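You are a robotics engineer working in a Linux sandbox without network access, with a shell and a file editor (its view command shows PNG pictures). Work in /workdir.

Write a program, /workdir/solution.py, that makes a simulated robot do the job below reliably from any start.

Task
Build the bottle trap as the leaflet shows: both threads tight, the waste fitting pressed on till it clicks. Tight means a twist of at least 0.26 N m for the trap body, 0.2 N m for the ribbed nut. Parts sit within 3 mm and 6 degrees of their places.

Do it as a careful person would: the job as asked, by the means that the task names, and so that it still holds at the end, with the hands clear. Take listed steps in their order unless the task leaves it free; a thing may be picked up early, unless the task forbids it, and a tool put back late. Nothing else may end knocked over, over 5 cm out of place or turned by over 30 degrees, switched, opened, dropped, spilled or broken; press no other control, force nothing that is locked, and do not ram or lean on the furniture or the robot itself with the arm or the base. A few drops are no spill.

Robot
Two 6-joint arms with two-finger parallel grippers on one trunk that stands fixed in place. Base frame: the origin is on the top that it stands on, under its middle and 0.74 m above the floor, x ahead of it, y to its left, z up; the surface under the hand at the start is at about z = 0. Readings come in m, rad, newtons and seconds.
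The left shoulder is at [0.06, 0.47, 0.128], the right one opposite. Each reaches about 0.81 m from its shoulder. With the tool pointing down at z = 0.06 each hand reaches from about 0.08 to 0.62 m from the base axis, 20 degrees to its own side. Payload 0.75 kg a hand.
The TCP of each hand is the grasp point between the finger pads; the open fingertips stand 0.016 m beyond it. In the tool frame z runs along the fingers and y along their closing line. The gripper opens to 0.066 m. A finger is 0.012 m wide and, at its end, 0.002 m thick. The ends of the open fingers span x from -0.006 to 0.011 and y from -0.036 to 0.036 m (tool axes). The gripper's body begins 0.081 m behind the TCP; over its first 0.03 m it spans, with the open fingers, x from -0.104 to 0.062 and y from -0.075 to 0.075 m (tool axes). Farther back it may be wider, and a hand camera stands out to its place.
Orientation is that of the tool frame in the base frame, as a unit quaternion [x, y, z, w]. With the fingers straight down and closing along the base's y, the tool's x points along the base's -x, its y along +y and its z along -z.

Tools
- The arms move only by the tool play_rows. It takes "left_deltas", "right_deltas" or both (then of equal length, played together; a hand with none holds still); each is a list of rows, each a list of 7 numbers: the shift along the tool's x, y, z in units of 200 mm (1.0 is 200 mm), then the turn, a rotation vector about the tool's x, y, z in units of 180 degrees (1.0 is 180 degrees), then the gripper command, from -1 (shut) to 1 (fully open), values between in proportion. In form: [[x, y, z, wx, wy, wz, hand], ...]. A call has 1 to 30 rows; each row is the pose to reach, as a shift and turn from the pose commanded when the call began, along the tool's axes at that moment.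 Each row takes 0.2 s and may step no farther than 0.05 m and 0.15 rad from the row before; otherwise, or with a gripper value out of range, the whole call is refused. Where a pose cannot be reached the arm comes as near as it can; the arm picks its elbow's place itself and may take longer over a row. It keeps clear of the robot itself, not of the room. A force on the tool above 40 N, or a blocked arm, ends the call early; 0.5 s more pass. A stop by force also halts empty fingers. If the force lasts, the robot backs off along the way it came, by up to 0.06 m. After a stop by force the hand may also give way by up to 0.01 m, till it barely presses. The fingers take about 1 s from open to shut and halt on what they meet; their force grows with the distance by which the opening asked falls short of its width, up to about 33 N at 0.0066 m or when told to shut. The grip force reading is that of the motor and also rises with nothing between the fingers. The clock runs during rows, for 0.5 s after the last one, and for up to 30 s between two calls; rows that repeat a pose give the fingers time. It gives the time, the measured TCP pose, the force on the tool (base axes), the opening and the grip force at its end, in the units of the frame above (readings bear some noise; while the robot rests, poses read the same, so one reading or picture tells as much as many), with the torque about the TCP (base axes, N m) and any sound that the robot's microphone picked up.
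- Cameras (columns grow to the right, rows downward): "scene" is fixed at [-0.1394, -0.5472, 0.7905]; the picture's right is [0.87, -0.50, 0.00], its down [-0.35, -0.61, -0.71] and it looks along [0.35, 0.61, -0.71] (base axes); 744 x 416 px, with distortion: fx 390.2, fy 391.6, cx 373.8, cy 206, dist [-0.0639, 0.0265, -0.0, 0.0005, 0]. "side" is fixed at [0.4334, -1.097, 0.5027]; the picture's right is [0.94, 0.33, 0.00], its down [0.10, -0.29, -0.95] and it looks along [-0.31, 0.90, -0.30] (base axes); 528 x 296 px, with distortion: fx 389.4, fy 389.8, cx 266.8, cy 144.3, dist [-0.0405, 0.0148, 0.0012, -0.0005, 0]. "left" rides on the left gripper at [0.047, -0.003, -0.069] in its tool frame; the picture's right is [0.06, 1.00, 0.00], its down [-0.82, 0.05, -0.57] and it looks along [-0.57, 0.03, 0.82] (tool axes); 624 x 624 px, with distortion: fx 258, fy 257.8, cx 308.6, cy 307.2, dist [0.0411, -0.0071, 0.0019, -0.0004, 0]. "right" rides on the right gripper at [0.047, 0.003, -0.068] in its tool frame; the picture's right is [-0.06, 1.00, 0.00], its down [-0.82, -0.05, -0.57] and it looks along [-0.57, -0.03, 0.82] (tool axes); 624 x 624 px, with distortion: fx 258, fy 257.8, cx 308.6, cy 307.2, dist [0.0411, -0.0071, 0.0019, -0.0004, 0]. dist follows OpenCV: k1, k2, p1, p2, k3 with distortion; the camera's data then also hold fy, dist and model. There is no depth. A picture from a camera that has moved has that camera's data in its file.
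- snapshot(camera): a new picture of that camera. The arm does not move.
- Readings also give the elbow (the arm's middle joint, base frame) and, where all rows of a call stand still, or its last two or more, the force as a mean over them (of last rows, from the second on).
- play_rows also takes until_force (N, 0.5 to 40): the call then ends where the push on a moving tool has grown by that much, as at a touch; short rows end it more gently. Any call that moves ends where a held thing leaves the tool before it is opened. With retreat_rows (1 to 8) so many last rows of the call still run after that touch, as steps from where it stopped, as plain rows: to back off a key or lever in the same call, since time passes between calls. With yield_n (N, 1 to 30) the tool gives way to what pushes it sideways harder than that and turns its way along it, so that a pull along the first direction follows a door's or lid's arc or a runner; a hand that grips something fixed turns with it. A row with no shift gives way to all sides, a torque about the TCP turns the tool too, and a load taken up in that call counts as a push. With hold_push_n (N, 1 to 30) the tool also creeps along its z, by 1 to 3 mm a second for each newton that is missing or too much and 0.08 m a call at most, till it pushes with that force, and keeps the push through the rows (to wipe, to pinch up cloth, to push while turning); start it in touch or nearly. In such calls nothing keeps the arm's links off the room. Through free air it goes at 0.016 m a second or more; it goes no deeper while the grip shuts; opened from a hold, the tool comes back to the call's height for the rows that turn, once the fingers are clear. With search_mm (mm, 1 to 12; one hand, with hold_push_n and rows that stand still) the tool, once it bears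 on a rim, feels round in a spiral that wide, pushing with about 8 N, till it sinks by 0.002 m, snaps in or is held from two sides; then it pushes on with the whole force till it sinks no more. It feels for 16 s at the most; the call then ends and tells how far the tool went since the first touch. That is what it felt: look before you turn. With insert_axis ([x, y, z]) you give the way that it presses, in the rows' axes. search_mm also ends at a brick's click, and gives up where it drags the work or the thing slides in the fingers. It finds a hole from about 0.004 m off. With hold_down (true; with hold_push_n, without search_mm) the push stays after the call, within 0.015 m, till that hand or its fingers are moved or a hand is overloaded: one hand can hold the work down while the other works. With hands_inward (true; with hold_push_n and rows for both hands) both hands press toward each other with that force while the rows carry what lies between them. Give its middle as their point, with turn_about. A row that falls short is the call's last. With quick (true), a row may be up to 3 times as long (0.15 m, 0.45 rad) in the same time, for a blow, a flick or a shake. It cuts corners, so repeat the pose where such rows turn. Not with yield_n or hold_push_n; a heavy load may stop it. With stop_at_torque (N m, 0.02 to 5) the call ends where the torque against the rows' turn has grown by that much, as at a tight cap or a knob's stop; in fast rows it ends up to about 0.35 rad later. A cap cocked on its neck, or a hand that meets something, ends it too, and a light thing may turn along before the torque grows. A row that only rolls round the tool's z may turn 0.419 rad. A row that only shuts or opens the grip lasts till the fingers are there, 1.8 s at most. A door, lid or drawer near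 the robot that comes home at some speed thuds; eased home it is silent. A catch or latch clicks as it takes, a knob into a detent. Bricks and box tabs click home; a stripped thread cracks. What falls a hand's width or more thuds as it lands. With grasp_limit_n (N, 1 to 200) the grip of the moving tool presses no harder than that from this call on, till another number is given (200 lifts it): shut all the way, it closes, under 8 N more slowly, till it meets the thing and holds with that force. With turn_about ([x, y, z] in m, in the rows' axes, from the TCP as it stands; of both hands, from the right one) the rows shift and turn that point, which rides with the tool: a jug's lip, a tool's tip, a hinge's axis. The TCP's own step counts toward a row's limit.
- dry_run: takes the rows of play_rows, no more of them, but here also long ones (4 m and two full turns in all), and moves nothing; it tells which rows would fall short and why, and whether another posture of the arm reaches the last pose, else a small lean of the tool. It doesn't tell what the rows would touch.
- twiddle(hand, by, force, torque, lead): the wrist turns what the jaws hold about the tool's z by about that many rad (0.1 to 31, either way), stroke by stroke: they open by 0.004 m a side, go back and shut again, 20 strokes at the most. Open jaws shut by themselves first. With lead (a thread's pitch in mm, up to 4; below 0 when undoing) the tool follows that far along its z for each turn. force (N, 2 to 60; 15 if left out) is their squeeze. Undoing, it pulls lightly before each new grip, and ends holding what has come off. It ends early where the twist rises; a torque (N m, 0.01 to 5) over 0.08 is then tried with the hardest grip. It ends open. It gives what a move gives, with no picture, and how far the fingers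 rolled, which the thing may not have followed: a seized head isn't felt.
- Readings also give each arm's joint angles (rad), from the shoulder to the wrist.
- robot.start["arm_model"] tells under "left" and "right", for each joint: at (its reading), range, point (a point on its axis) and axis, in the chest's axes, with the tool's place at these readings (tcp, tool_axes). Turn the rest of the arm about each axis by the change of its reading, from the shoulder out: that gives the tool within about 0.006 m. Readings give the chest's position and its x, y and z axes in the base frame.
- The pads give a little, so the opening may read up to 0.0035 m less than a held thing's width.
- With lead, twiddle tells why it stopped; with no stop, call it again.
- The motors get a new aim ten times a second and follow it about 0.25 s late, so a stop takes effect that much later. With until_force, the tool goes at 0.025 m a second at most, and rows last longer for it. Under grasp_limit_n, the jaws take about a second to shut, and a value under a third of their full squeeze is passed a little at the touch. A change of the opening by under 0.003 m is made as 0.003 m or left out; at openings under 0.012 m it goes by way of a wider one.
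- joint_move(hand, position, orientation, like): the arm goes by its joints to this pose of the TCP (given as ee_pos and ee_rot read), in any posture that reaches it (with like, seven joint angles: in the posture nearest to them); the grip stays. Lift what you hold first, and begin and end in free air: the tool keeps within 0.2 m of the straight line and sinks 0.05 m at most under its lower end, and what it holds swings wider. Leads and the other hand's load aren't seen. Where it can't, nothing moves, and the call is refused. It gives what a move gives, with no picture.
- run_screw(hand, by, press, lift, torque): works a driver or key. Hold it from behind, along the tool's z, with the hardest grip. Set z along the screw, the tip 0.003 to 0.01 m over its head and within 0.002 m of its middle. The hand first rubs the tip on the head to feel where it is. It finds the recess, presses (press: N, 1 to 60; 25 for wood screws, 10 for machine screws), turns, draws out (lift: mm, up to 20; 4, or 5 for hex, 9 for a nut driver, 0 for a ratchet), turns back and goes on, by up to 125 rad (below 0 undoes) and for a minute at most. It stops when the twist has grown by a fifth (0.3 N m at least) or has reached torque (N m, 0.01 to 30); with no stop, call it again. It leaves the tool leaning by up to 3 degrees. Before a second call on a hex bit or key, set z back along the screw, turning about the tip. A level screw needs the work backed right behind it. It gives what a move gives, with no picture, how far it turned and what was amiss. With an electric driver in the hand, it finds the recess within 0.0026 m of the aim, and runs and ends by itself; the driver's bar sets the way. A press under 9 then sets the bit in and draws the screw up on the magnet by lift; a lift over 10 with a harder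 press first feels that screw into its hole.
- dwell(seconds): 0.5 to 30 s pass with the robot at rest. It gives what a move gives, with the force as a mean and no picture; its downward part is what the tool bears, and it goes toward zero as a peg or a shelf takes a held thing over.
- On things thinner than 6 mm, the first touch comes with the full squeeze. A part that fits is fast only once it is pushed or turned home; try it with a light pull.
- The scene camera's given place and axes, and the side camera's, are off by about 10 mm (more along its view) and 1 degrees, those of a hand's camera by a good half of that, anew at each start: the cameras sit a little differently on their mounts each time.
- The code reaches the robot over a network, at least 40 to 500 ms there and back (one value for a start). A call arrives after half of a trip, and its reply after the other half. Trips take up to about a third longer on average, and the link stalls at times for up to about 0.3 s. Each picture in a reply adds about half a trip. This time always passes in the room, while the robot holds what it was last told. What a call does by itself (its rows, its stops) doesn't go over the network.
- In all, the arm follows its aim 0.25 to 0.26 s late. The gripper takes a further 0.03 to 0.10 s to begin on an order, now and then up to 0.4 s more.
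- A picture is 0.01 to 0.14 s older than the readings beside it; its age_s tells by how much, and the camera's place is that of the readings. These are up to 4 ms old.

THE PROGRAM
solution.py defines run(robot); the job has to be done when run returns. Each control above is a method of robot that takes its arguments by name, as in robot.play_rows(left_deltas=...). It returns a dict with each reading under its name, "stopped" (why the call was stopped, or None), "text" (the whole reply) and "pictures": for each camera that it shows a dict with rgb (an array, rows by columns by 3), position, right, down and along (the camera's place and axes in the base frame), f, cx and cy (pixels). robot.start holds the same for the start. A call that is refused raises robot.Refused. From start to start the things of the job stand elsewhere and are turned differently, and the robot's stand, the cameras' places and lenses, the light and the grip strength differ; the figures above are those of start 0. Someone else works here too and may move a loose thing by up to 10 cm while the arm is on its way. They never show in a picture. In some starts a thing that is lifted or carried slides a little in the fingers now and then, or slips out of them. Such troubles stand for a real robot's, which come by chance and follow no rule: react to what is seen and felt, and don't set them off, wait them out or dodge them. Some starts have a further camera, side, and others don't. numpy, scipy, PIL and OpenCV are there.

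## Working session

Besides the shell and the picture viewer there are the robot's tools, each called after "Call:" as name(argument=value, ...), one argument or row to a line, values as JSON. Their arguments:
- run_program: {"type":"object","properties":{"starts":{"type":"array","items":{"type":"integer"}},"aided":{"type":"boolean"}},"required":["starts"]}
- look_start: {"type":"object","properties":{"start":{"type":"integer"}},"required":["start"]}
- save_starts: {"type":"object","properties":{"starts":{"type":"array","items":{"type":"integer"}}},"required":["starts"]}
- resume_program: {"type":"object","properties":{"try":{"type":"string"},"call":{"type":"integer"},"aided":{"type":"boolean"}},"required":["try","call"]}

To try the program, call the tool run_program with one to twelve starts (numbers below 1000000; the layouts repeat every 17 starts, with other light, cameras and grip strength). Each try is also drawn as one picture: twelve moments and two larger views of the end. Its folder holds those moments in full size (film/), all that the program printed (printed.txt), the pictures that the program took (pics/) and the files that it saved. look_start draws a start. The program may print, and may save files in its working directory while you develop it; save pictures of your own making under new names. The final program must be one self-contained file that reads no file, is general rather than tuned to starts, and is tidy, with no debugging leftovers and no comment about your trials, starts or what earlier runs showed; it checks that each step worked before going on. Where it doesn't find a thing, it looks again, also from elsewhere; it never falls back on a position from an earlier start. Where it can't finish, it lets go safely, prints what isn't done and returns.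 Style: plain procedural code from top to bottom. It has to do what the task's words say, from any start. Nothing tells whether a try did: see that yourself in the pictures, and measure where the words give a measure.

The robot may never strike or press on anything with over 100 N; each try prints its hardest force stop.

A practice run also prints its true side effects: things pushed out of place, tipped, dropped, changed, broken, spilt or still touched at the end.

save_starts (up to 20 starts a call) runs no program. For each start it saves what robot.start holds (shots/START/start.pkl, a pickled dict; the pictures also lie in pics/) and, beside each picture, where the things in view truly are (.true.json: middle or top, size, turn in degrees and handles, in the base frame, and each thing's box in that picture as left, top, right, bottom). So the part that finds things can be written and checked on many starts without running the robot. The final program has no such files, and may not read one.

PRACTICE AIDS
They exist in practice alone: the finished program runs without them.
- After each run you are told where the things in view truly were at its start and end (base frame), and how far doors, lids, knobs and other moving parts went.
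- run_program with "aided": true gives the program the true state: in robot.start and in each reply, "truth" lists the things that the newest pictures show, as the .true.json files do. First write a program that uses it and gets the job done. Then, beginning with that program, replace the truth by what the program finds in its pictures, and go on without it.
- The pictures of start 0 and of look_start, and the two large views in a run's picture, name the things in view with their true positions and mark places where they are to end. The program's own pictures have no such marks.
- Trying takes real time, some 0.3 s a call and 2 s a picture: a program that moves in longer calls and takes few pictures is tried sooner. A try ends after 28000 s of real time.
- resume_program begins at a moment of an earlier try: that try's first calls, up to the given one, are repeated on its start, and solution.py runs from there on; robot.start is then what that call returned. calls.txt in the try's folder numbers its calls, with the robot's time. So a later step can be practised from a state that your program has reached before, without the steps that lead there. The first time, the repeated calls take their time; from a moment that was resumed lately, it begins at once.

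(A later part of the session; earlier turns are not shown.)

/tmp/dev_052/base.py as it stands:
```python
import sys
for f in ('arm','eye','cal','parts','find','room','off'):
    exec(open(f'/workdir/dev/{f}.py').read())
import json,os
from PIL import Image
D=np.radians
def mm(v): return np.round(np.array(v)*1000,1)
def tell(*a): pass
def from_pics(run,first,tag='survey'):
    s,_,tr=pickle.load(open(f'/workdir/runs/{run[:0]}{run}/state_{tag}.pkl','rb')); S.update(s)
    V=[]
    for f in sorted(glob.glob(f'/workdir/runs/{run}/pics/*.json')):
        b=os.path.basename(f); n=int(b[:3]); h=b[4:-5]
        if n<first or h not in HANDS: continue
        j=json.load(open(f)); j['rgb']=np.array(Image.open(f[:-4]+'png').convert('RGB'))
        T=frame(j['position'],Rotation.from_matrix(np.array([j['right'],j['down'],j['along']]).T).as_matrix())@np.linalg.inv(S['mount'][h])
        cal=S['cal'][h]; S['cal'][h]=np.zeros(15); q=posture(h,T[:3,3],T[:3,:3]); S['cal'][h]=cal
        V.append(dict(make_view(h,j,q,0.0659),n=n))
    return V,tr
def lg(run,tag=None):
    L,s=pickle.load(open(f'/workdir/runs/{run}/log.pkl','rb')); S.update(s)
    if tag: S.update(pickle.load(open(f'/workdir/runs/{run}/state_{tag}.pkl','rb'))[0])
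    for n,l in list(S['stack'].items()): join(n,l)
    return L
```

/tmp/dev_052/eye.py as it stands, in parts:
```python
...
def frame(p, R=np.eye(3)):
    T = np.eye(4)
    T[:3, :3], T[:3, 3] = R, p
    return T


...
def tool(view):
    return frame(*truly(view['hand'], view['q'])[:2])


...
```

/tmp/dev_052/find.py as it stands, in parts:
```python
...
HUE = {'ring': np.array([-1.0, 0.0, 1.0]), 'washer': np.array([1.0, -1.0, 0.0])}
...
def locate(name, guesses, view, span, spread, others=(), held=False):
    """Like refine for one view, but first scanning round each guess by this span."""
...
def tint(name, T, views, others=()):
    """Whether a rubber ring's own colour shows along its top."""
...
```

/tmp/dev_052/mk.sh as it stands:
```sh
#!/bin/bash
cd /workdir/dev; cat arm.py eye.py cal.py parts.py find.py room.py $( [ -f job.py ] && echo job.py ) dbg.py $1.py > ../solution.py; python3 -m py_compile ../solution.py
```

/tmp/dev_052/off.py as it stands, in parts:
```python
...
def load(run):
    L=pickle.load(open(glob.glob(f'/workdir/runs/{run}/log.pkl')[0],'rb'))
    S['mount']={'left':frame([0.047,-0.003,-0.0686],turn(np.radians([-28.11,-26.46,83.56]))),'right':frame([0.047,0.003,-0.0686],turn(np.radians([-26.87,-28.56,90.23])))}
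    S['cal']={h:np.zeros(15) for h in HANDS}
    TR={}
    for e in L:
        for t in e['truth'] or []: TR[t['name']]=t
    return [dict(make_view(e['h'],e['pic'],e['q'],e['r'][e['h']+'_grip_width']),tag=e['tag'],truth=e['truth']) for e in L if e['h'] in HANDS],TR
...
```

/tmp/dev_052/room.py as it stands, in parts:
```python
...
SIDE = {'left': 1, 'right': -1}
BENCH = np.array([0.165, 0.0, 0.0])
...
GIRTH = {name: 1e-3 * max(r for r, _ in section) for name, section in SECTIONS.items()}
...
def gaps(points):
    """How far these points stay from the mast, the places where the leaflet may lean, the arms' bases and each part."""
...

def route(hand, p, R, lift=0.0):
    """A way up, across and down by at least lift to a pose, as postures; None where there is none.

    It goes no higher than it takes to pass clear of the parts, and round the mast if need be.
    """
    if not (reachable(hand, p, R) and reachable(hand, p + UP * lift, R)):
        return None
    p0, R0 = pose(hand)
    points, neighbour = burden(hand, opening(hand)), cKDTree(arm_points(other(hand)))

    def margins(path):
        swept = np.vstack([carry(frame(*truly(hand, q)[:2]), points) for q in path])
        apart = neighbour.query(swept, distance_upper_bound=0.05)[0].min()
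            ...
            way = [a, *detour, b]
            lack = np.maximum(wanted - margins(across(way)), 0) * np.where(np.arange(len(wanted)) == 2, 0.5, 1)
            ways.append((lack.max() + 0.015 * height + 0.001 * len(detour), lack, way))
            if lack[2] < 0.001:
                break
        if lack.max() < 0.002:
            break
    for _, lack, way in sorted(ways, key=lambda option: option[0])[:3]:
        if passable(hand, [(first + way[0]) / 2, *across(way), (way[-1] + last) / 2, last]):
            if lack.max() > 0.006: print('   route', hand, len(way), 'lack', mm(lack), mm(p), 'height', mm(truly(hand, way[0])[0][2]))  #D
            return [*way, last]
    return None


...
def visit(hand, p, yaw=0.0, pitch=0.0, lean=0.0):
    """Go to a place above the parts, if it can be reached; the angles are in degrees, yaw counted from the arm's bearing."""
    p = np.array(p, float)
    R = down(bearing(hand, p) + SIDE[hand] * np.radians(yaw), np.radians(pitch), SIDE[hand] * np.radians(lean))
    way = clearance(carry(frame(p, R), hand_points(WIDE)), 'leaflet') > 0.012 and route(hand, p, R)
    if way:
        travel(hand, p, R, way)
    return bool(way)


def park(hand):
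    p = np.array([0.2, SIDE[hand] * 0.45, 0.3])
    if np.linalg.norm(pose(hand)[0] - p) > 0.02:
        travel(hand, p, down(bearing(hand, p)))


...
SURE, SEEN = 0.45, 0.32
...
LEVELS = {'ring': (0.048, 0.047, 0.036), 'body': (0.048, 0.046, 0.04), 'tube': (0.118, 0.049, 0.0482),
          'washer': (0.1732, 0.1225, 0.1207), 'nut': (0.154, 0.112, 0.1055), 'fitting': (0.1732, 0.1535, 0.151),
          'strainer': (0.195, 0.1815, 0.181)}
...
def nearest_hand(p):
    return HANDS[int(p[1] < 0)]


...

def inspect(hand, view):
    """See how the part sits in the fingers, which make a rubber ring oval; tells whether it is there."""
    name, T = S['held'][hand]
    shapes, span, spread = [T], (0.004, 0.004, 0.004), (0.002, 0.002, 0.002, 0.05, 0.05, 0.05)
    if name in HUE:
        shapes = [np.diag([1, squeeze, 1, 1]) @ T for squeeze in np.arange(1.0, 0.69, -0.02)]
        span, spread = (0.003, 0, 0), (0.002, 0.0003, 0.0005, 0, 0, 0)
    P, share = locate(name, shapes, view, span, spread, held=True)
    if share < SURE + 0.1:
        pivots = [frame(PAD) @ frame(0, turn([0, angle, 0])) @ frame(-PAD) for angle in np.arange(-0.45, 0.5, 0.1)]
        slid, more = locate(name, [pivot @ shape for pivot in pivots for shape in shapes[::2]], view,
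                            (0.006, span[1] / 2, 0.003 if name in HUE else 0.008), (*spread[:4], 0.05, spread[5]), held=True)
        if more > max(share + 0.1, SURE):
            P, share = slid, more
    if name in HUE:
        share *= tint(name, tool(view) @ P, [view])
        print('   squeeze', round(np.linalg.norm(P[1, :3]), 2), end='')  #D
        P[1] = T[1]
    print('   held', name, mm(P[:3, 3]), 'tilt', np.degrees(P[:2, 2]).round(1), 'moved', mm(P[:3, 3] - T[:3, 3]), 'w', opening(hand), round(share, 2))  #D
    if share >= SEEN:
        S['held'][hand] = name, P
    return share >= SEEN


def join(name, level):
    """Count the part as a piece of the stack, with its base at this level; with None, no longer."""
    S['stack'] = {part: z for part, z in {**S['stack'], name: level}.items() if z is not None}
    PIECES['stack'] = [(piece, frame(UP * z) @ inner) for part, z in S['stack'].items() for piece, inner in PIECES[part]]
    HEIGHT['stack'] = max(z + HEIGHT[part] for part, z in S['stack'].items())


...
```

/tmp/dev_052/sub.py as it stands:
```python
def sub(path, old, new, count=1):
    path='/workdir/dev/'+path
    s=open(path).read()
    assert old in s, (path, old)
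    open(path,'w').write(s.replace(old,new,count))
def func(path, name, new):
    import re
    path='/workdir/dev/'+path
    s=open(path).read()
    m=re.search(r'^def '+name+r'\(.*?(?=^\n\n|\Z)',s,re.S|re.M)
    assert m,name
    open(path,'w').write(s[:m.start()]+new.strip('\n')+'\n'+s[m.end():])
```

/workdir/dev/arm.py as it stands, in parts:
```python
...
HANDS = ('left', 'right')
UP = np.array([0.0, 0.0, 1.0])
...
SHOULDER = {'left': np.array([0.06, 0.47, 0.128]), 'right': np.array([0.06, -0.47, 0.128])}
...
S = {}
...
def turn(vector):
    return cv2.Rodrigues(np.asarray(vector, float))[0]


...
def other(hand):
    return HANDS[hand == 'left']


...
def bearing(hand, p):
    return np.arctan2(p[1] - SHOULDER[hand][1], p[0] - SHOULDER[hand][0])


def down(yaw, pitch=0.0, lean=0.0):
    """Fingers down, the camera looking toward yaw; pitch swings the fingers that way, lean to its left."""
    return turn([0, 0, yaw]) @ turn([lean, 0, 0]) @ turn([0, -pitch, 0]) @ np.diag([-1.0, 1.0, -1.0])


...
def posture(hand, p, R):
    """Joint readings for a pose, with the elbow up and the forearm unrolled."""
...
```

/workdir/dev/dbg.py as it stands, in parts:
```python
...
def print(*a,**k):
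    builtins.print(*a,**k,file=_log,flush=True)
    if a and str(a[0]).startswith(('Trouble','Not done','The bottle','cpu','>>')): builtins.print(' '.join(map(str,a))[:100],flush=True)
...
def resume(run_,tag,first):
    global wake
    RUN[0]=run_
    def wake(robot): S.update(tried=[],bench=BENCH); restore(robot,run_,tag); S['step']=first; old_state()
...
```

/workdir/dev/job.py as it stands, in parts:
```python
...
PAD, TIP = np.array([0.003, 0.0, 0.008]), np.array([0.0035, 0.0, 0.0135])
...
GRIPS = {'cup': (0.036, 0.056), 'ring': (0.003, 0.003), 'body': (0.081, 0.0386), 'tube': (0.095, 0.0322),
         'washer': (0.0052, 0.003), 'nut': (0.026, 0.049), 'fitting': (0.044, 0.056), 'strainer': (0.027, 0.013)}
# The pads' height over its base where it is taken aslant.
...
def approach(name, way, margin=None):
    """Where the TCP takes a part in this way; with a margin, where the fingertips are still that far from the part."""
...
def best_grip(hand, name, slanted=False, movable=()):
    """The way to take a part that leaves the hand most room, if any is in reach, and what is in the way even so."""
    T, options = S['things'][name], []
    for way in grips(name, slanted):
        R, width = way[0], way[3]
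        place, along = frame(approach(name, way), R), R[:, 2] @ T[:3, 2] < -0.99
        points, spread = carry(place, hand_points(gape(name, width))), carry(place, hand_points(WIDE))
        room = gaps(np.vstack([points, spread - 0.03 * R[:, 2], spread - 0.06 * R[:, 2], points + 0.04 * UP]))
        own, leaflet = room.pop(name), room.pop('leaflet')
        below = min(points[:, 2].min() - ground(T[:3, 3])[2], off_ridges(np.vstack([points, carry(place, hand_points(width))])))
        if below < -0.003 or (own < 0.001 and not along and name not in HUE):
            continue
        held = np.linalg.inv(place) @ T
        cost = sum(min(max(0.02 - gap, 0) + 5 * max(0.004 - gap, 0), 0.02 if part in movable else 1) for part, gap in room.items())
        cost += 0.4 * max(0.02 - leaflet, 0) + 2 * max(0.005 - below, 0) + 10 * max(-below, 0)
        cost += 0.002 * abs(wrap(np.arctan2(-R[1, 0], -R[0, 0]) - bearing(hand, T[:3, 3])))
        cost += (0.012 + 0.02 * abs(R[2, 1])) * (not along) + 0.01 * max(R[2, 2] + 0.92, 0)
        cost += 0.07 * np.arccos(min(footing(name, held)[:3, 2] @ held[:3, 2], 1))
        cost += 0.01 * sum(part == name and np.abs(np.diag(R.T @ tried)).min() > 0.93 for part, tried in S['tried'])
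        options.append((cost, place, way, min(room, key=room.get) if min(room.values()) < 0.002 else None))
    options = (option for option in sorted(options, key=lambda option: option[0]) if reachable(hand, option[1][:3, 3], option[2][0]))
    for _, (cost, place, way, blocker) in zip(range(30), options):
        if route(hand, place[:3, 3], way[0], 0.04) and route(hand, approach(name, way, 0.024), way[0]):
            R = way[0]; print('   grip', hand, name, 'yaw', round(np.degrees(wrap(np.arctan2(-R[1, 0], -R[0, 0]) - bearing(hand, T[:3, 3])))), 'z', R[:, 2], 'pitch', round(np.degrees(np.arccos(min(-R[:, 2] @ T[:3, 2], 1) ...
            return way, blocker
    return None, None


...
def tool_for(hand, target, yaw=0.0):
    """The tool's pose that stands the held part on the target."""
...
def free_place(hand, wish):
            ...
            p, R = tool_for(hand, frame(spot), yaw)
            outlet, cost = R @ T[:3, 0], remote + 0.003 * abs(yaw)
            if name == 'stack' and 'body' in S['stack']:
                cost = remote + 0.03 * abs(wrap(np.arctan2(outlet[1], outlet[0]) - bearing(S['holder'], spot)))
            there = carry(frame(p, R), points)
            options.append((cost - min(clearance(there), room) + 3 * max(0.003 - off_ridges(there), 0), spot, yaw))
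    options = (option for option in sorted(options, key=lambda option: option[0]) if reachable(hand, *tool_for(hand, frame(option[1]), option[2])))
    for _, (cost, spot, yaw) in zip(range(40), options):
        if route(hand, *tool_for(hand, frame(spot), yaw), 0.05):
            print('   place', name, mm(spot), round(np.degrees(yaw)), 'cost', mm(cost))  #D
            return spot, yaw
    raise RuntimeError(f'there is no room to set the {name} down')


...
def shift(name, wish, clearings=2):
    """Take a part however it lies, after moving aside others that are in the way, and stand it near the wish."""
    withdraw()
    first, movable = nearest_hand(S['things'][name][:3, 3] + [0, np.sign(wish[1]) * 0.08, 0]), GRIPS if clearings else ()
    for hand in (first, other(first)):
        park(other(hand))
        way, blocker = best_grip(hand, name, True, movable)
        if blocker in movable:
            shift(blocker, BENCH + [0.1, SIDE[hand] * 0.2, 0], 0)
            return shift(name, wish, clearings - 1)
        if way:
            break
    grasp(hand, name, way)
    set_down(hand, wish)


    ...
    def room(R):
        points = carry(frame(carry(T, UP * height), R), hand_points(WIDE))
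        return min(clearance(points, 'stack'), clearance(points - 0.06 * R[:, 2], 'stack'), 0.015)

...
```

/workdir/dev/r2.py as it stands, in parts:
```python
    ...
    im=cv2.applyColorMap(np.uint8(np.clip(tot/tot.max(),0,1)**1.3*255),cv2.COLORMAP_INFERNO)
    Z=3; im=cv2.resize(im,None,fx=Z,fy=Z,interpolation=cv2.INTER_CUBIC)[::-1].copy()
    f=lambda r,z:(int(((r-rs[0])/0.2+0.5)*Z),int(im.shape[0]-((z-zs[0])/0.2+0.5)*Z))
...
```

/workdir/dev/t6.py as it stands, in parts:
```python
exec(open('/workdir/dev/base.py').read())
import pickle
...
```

```bash
cd /workdir/dev; cat > /tmp/ed2.py <<'E'
from sub import *
func('room.py','inspect','''def inspect(hand, view):
    """See how the part sits in the fingers, where it may have slid or swung; tells whether it is there."""
    name, T = S['held'][hand]
    span, spread = (0.004, 0.004, 0.004), (0.002, 0.002, 0.002, 0.05, 0.05, 0.05)
    if name in HUE:
        span, spread = (0.003, 0, 0.001), (0.002, 0.0004, 0.0008, 0.015, 0.015, 0)
    P, share = locate(name, [T], view, span, spread, held=True)
    if share < SURE + 0.1:
        pivots = [frame(PAD) @ frame(0, turn([0, angle, 0])) @ frame(-PAD) for angle in np.arange(-0.45, 0.5, 0.1)]
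        slid, more = locate(name, [pivot @ T for pivot in pivots], view, (0.006, span[1] / 2, 2 * span[2]),
                            (*spread[:4], 0.05, spread[5]), held=True)
        if more > max(share + 0.1, SURE):
            P, share = slid, more
    share *= name not in HUE or tint(name, tool(view) @ P, [view])
    print('   held', name, mm(P[:3, 3]), 'tilt', np.degrees(P[:2, 2]).round(1), 'moved', mm(P[:3, 3] - T[:3, 3]), 'w', opening(hand), round(share, 2))  #D
    if share >= SEEN:
        S['held'][hand] = name, P
    return share >= SEEN
''')
sub('job.py',"        if below < -0.003 or (own","        if below < -0.003 or any(gap < -0.008 for part, gap in room.items() if part not in movable):\n            continue\n        if (own")
sub('job.py',"        if (own < 0.001 and not along and name not in HUE):","        if own < 0.001 and not along and name not in HUE:")
sub('base.py',"    if tag: S.update","    for v in L:\n        if v['rgb'].ndim<3: v['rgb']=cv2.imdecode(v['rgb'],1)\n    if tag: S.update")
s=open('/tmp/m2.py').read().replace("    im=cv2.resize(","    if v['rgb'].ndim<3: v['rgb']=cv2.imdecode(v['rgb'],1)\n    im=cv2.resize(");open('/tmp/m2.py','w').write(s)
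E
PYTHONPATH=. python3 /tmp/ed2.py; cat > /tmp/t1.py <<'E'
exec(open('/workdir/dev/base.py').read()); exec(open('/workdir/dev/job.py').read())
import time
np.set_printoptions(precision=2,suppress=True)
S.update(pickle.load(open('/workdir/runs/052_start94/state_4.pkl','rb'))[0])
for n,l in list(S['stack'].items()): join(n,l)
Q={h:posture(h,np.array([0.2,SIDE[h]*0.45,0.3]),down(bearing(h,np.array([0.2,SIDE[h]*0.45,0.3])))) for h in HANDS}
joints=lambda h:Q[h]
opening=lambda h:0.066
passable=lambda h,p:True
S['now']={h+'_elbow':SHOULDER[h]+[0,0,0.3] for h in HANDS}
st=S['things']['stack']; print(st[:3,3],st[:3,0])
name=sys.argv[1]
if name!='washer':
    for n in ['washer','nut','fitting'][:['washer','nut','fitting','strainer'].index(name)]: S['things'].pop(n); join(n,LEVELS[n][2])
for d in (0.029+GIRTH[name],0.075):
  for a in range(0,360,45):
    S['things'][name]=frame(st[:3,3]*[1,1,0]+d*np.array([np.cos(D(a)),np.sin(D(a)),0])); t=time.time()
    print(round(d*1000),a,end=' ')
    first=nearest_hand(S['things'][name][:3,3]+[0,-0.08,0])
    for h in (first,other(first)):
        way,b=best_grip(h,name,True,GRIPS)
        if way: break
    else: print('NONE')
print(time.time()-t)
E
python3 /tmp/t1.py washer;  python3 /tmp/t1.py nut
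```

```text
[ 0.16  0.   -0.  ] [ 0.19 -0.98  0.  ]
48 0    grip right washer yaw 58 z [-0.32  0.38 -0.87] pitch 30 cost 38.9 None
48 45    route right 2 lack [ 0.   0.   0.  12.3  0.   0.   0.   0.   0.  14. ] [201.6  55.6  18.6] height 300.0
   route right 2 lack [ 0.   0.   0.  32.2  0.   0.   0.   0.   0.   0. ] [220.1  55.6  50.6] height 300.0
   grip right washer yaw 105 z [-0.5   0.   -0.87] pitch 30 cost 36.3 None
48 90    route right 2 lack [ 0.   0.   0.   9.3  0.   0.   0.   0.   0.  33.1] [169.3  69.2  18.6] height 300.0
   route right 2 lack [ 0.   0.   0.   0.   0.   0.   0.   0.   0.  35.5] [169.1  70.7  16.7] height 300.0
   route right 2 lack [ 0.   0.   0.   0.   0.   0.   0.   0.   0.  23.9] [160.5  72.   15.1] height 300.0
   route right 2 lack [ 0.   0.   0.   0.   0.   0.   0.   0.   0.  24.8] [143.3  78.3  47. ] height 300.0
   grip right washer yaw 81 z [ 0.47 -0.17 -0.87] pitch 30 cost 47.6 None
48 135    route right 2 lack [ 0.   0.   0.   0.   0.   0.   0.   0.   0.  29.1] [111.4  45.6  16.7] height 300.0
   route right 2 lack [ 0.   0.   0.   0.   0.   0.   0.   0.   0.  23.1] [111.5  35.9  19.1] height 300.0
   route right 2 lack [ 0.   0.   0.   0.   0.   0.   0.   0.   0.  28.8] [109.5  47.3  50.9] height 300.0
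   grip right washer yaw -162 z [ 0.06 -0.34 -0.94] pitch 20 cost 64.1 None
48 180    grip right washer yaw 17 z [-0.11  0.63 -0.77] pitch 40 cost 133.5 stack
48 225    grip right washer yaw 9 z [ 0.    0.77 -0.64] pitch 50 cost 63.8 fitting
48 270    grip right washer yaw -26 z [ 0.49  0.59 -0.64] pitch 50 cost 84.4 fitting
48 315    grip right washer yaw 117 z [-0.49 -0.09 -0.87] pitch 30 cost 37.2 None
75 0    grip right washer yaw -99 z [ 0.  0. -1.] pitch 0 cost 28.6 None
75 45    route right 2 lack [ 0.   0.   0.  28.2  0.   0.   0.   0.   0.   0. ] [223.4  73.4  18.6] height 300.0
   route right 2 lack [ 0.   0.   0.  43.4  0.   0.   0.   0.   0.   0. ] [241.5  70.2  50.5] height 300.0
   grip right washer yaw 97 z [-0.49  0.09 -0.87] pitch 30 cost 30.8 None
75 90    grip right washer yaw -19 z [ 0.  0. -1.] pitch 0 cost 20.1 None
75 135    route right 2 lack [0.  0.  0.  0.  0.  0.  0.  0.  0.  6.3] [110.2  74.6  18.7] height 300.0
   route right 2 lack [0.  0.  0.  0.  0.  0.  0.  0.  0.  7.9] [110.2  74.6  46. ] height 300.0
   grip right washer yaw 85 z [ 0.  0. -1.] pitch 0 cost 46.4 stack
75 180    grip right washer yaw 3 z [ 0.    0.77 -0.64] pitch 50 cost 136.7 fitting
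75 225    grip right washer yaw -163 z [-0.06  0.34 -0.94] pitch 20 cost 40.8 None
75 270    grip right washer yaw -5 z [ 0.17  0.47 -0.87] pitch 30 cost 46.1 fitting
75 315    grip right washer yaw 110 z [-0.34  0.   -0.94] pitch 20 cost 23.9 None
4.398802995681763
[ 0.16  0.   -0.  ] [ 0.19 -0.98  0.  ]
54 0    grip right nut yaw 108 z [-0.64  0.   -0.77] pitch 40 cost 40.3 None
54 45    route right 2 lack [ 0.   0.   0.  15.5  0.   0.   0.   0.  17.6] [204.4  41.3  24.1] height 300.0
   route right 2 lack [ 0.   0.   0.   9.   0.   0.   0.   0.  11.8] [208.   42.4  21.4] height 300.0
   route right 2 lack [0.  0.  0.  0.  0.  0.  0.  0.  7.4] [202.9  41.3  24.4] height 300.0
   route right 2 lack [ 0.   0.   0.  21.9  0.   0.   0.   0.   0. ] [229.4  41.3  70.3] height 300.0
   grip right nut yaw 105 z [-0.5   0.   -0.87] pitch 30 cost 79.9 stack
54 90    route right 2 lack [ 0.   0.   0.   0.   0.   0.   0.   0.  35.8] [163.7  56.9  24.5] height 300.0
   route right 2 lack [ 0.   0.   0.   0.1  0.   0.   0.   0.  30.3] [150.7  67.8  71.2] height 300.0
   grip right nut yaw -119 z [ 0.26 -0.22 -0.94] pitch 20 cost 70.1 stack
54 135    route right 2 lack [ 0.   0.   0.   0.   0.   0.   0.   0.  21.7] [122.1  45.5  22.5] height 300.0
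   route right 2 lack [ 0.   0.   0.   0.   0.   0.   0.   0.  35.7] [111.2  58.5  69.2] height 300.0
   grip right nut yaw 47 z [ 0.22 -0.26 -0.94] pitch 20 cost 152.0 stack
54 180 NONE
54 225    grip right nut yaw -21 z [ 0.38  0.66 -0.64] pitch 50 cost 86.7 fitting
54 270    grip right nut yaw -6 z [ 0.22  0.6  -0.77] pitch 40 cost 40.9 fitting
54 315    grip right nut yaw 68 z [-0.49  0.41 -0.77] pitch 40 cost 33.5 None
75 0    route right 2 lack [0.  0.  0.  7.4 0.  0.  0.  0.  3.7] [242.2   7.6  22.5] height 300.0
   route right 2 lack [ 0.   0.   0.  18.3  0.   0.   0.   0.   0. ] [251.6  14.2  71.2] height 300.0
   grip right nut yaw 151 z [-0.26 -0.22 -0.94] pitch 20 cost 33.1 None
75 45    route right 2 lack [0.  0.  0.  6.4 0.  0.  0.  0.  0. ] [218.   56.2  24.4] height 300.0
   route right 2 lack [ 0.   0.   0.  22.4  0.   0.   0.   0.   0. ] [244.   51.6  70.1] height 300.0
   grip right nut yaw 97 z [-0.49  0.09 -0.87] pitch 30 cost 24.1 None
75 90    route right 2 lack [ 0.   0.   0.   0.   0.   0.   0.   0.  34.5] [158.8  81.1  22.5] height 300.0
   route right 2 lack [ 0.   0.   0.   7.2  0.   0.   0.   0.  35.6] [163.7  78.3  24.5] height 300.0
   route right 2 lack [ 0.   0.   0.   0.   0.   0.   0.   0.  32.5] [162.3  78.9  24.4] height 300.0
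   route right 2 lack [ 0.   0.   0.   0.   0.   0.   0.   0.  30.8] [157.4  80.6  21.4] height 300.0
   route right 2 lack [ 0.   0.   0.   0.   0.   0.   0.   0.  12.5] [163.6  78.4  26. ] height 300.0
   route right 2 lack [ 0.   0.   0.   0.   0.   0.   0.   0.  13.3] [163.6  78.4  66. ] height 300.0
   grip right nut yaw -139 z [ 0.  0. -1.] pitch 0 cost 67.5 stack
75 135    grip right nut yaw -95 z [ 0.  0. -1.] pitch 0 cost 60.8 stack
75 180    grip right nut yaw 133 z [ 0.  0. -1.] pitch 0 cost 149.8 stack
75 225    grip right nut yaw -3 z [ 0.13  0.75 -0.64] pitch 50 cost 47.5 fitting
75 270    grip right nut yaw 175 z [ 0.17  0.47 -0.87] pitch 30 cost 28.9 None
75 315    grip right nut yaw 60 z [-0.32  0.38 -0.87] pitch 30 cost 22.6 None
2.425475835800171
```

```bash
cd /workdir/dev; cat > /tmp/ed3.py <<'E'
from sub import *
sub('room.py','''def route(hand, p, R, lift=0.0):
    """A way up, across and down by at least lift to a pose, as postures; None where there is none.

    It goes no higher than it takes to pass clear of the parts, and round the mast if need be.
''','''def route(hand, p, R, lift=0.0, strict=False):
    """A way up, across and down by at least lift to a pose, as postures; None where there is none.

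    It goes no higher than it takes to pass clear of the parts, and round the mast if need be.
    If not strict, the best way is taken even where it may graze a part.
''')
sub('room.py',"        if passable(hand, [","        if not (strict and lack[4:].max() > 0.019) and passable(hand, [")
sub('room.py',"and route(hand, p, R)\n","and route(hand, p, R, strict=True)\n")
sub('job.py',"route(hand, place[:3, 3], way[0], 0.04) and route(hand, approach(name, way, 0.024), way[0]):","route(hand, place[:3, 3], way[0], 0.04, True) and route(hand, approach(name, way, 0.024), way[0], strict=True):")
sub('job.py',"        if route(hand, *tool_for(hand, frame(spot), yaw), 0.05):","        if route(hand, *tool_for(hand, frame(spot), yaw), 0.05, True):")
sub('job.py',"        room = gaps(np.vstack([points, spread - 0.03 * R[:, 2], spread - 0.06 * R[:, 2], points + 0.04 * UP]))",
"""        above = [np.vstack([points[k::3], spread[k::3] - 0.045 * R[:, 2]]) + 0.04 * (k + 1) * UP for k in range(3)]
        room = gaps(np.vstack([points, spread - 0.03 * R[:, 2], spread - 0.06 * R[:, 2], *above]))""")
sub('job.py','''    for hand in (first, other(first)):
        park(other(hand))
        way, blocker = best_grip(hand, name, True, movable)
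        if blocker in movable:
            shift(blocker, BENCH + [0.1, SIDE[hand] * 0.2, 0], 0)
            return shift(name, wish, clearings - 1)
        if way:
            break
''','''    for count, hand in enumerate((first, other(first)) * 2):
        park(other(hand))
        way, blocker = best_grip(hand, name, True, movable)
        if blocker in movable:
            shift(blocker, BENCH + [0.1, SIDE[hand] * 0.2, 0], 0)
            return shift(name, wish, clearings - 1)
        if way and (blocker != 'stack' or count > 1):
            break
''')
E
PYTHONPATH=. python3 /tmp/ed3.py; sed -i 's/^    for h in (first,other(first)):/    for k,h in enumerate((first,other(first))*2):/; s/        if way: break/        if way and (b!="stack" or k>1): break/' /tmp/t1.py; for n in washer fitting strainer; do python3 /tmp/t1.py $n | grep -v "^   route" | sed 's/   route.*//' ; done; cat > e3.py <<'E'

resume('052_start86','4',5)
STEPS=STEPS[:6]
E
./mk.sh e3
```

```text
[ 0.16  0.   -0.  ] [ 0.19 -0.98  0.  ]
48 0    grip right washer yaw 58 z [-0.32  0.38 -0.87] pitch 30 cost 38.9 None
48 45 
   grip right washer yaw 105 z [-0.5   0.   -0.87] pitch 30 cost 36.3 None
48 90 
   grip right washer yaw 91 z [-0.63  0.11 -0.77] pitch 40 cost 102.9 stack
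   grip left washer yaw 116 z [-0.49 -0.41 -0.77] pitch 40 cost 30.6 None
48 135    grip right washer yaw -92 z [ 0.34 -0.06 -0.94] pitch 20 cost 95.5 mast
48 180    grip right washer yaw 17 z [-0.11  0.63 -0.77] pitch 40 cost 133.5 stack
   grip left washer yaw -7 z [-0.   -0.77 -0.64] pitch 50 cost 60.3 None
48 225    grip right washer yaw 9 z [ 0.    0.77 -0.64] pitch 50 cost 63.8 fitting
48 270    grip right washer yaw -36 z [ 0.49  0.41 -0.77] pitch 40 cost 82.5 fitting
48 315    grip right washer yaw 117 z [-0.49 -0.09 -0.87] pitch 30 cost 39.0 None
75 0    grip right washer yaw -99 z [ 0.  0. -1.] pitch 0 cost 28.6 None
75 45 
   grip right washer yaw 97 z [-0.49  0.09 -0.87] pitch 30 cost 30.8 None
75 90    grip right washer yaw -19 z [ 0.  0. -1.] pitch 0 cost 20.1 None
75 135 
   grip right washer yaw 85 z [ 0.  0. -1.] pitch 0 cost 46.4 stack
   grip left washer yaw -7 z [-0.   -0.34 -0.94] pitch 20 cost 20.3 None
75 180    grip right washer yaw 3 z [ 0.    0.77 -0.64] pitch 50 cost 136.7 fitting
75 225    grip right washer yaw -163 z [-0.06  0.34 -0.94] pitch 20 cost 40.8 None
75 270    grip right washer yaw -15 z [ 0.25  0.43 -0.87] pitch 30 cost 45.0 fitting
75 315    grip right washer yaw 110 z [-0.34  0.   -0.94] pitch 20 cost 23.9 None
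4.8696372509002686
[ 0.16  0.   -0.  ] [ 0.19 -0.98  0.  ]
58 0    grip right fitting yaw 109 z [-0.5   0.   -0.87] pitch 30 cost 27.1 None
58 45 
   grip right fitting yaw 106 z [-0.5   0.   -0.87] pitch 30 cost 44.8 stack
   grip left fitting yaw -49 z [-0.32 -0.56 -0.77] pitch 40 cost 15.2 None
58 90    grip left fitting yaw -4 z [ 0.11 -0.63 -0.77] pitch 40 cost 13.7 None
58 135    grip right fitting yaw -93 z [ 0.  0. -1.] pitch 0 cost 88.1 stack
   grip left fitting yaw 12 z [ 0.26 -0.72 -0.64] pitch 50 cost 19.6 None
58 180 NONE
58 225    grip right fitting yaw -12 z [ 0.22  0.6  -0.77] pitch 40 cost 38.6 None
58 270    grip right fitting yaw -6 z [ 0.22  0.6  -0.77] pitch 40 cost 16.9 None
58 315    grip right fitting yaw 79 z [-0.43  0.25 -0.87] pitch 30 cost 27.0 None
75 0 
   grip right fitting yaw 61 z [-0.32  0.38 -0.87] pitch 30 cost 24.7 None
75 45 
   grip right fitting yaw 97 z [-0.49  0.09 -0.87] pitch 30 cost 21.7 None
75 90    grip right fitting yaw -29 z [ 0.  0. -1.] pitch 0 cost 52.5 stack
   grip left fitting yaw -5 z [ 0.11 -0.63 -0.77] pitch 40 cost 13.7 None
75 135    grip right fitting yaw -95 z [ 0.  0. -1.] pitch 0 cost 38.8 stack
   grip left fitting yaw 3 z [ 0.11 -0.63 -0.77] pitch 40 cost 13.6 None
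75 180    grip right fitting yaw 133 z [ 0.  0. -1.] pitch 0 cost 125.8 mast
75 225    grip right fitting yaw -13 z [ 0.26  0.72 -0.64] pitch 50 cost 20.4 None
75 270    grip right fitting yaw 5 z [ 0.11  0.63 -0.77] pitch 40 cost 13.7 None
75 315    grip right fitting yaw -110 z [-0.26  0.22 -0.94] pitch 20 cost 18.2 None
2.868692636489868
[ 0.16  0.   -0.  ] [ 0.19 -0.98  0.  ]
48 0    grip right strainer yaw -72 z [-0.64  0.   -0.77] pitch 40 cost 51.2 None
48 45 
   grip right strainer yaw -75 z [-0.5   0.   -0.87] pitch 30 cost 100.5 stack
   grip left strainer yaw -48 z [-0.38 -0.66 -0.64] pitch 50 cost 22.2 None
48 90    grip left strainer yaw -14 z [-0.   -0.77 -0.64] pitch 50 cost 15.3 None
48 135    grip left strainer yaw 11 z [ 0.26 -0.72 -0.64] pitch 50 cost 29.2 None
48 180 NONE
48 225    grip right strainer yaw 159 z [ 0.32  0.56 -0.77] pitch 40 cost 89.3 stack
   grip right strainer yaw 159 z [ 0.32  0.56 -0.77] pitch 40 cost 89.3 stack
48 270    grip right strainer yaw 14 z [ 0.    0.77 -0.64] pitch 50 cost 26.2 None
48 315    grip right strainer yaw -93 z [-0.6   0.22 -0.77] pitch 40 cost 54.9 None
75 0 
   grip right strainer yaw 161 z [-0.22 -0.26 -0.94] pitch 20 cost 33.6 None
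75 45 
   grip right strainer yaw 97 z [-0.34  0.06 -0.94] pitch 20 cost 27.2 None
75 90 
   grip right strainer yaw -29 z [ 0.  0. -1.] pitch 0 cost 79.5 stack
   grip left strainer yaw -5 z [ 0.11 -0.63 -0.77] pitch 40 cost 13.7 None
75 135 
   grip right strainer yaw 85 z [ 0.  0. -1.] pitch 0 cost 78.6 stack
   grip left strainer yaw 3 z [ 0.13 -0.75 -0.64] pitch 50 cost 14.9 None
75 180    grip right strainer yaw 133 z [ 0.  0. -1.] pitch 0 cost 152.8 stack
   grip left strainer yaw -54 z [ 0.  0. -1.] pitch 0 cost 150.0 stack
   grip right strainer yaw 133 z [ 0.  0. -1.] pitch 0 cost 152.8 stack
75 225    grip right strainer yaw -3 z [ 0.13  0.75 -0.64] pitch 50 cost 27.9 None
75 270    grip right strainer yaw 5 z [ 0.11  0.63 -0.77] pitch 40 cost 13.7 None
75 315    grip right strainer yaw -120 z [-0.22  0.26 -0.94] pitch 20 cost 23.1 None
3.09751033782959
```

Call:
resume_program(
  try="052_start86",
  call=378,
  aided=true,
)

```text
start 86: the program ran to its end; ended at 1211 s after 390 calls; force stops 0; side effects: none; picture: runs/053_start86/film.png
truly, at the start (base frame, m): sediment cup middle [0.13, 0.022, 0.024], turned -118.0 degrees; sealing ring middle [0.088, 0.196, 0.014], turned -75.0 degrees; dip tube middle [0.266, 0.191, 0.067], turned 166.0 degrees; rubber washer middle [0.072, -0.211, 0.015], turned -75.0 degrees; waste strainer middle [0.185, -0.273, 0.021], turned -108.0 degrees; trap body middle [0.173, 0.246, 0.043], turned -75.0 degrees; ribbed nut middle [0.103, -0.291, 0.017], turned -75.0 degrees; waste fitting middle [0.199, -0.183, 0.027], turned -75.0 degrees; trap leaflet middle [0.481, -0.027, 0.133], turned -92.0 degrees; trap parts tray middle [0.156, 0.213, 0.009], turned -75.0 degrees; waste parts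 tray middle [0.151, -0.237, 0.007], turned -75.0 degrees
truly, at the end (base frame, m): sediment cup middle [0.168, -0.003, 0.024], turned -39.0 degrees; sealing ring middle [0.168, -0.002, 0.038], turned 22.0 degrees; dip tube middle [0.167, -0.003, 0.111], turned -132.0 degrees; rubber washer middle [0.08, -0.204, 0.011], turned 136.0 degrees; waste strainer middle [0.178, -0.272, 0.021], turned -106.0 degrees; trap body middle [0.173, -0.015, 0.079], turned -67.0 degrees; ribbed nut middle [0.097, -0.294, 0.017], turned -73.0 degrees; waste fitting middle [0.189, -0.181, 0.027], turned -71.0 degrees; waste parts tray middle [0.145, -0.233, 0.007], turned -74.0 degrees; trap parts tray middle [0.156, 0.213, 0.009], turned -75.0 degrees
Trouble: the washer is not in the fingers
Trouble: the washer is not in the fingers
Trouble: the washer is not in the fingers
Trouble: the washer is not in the fingers
Trouble: the washer is not in the fingers
Trouble: the washer is not in the fingers
Not done: the washer
cpu 29
```

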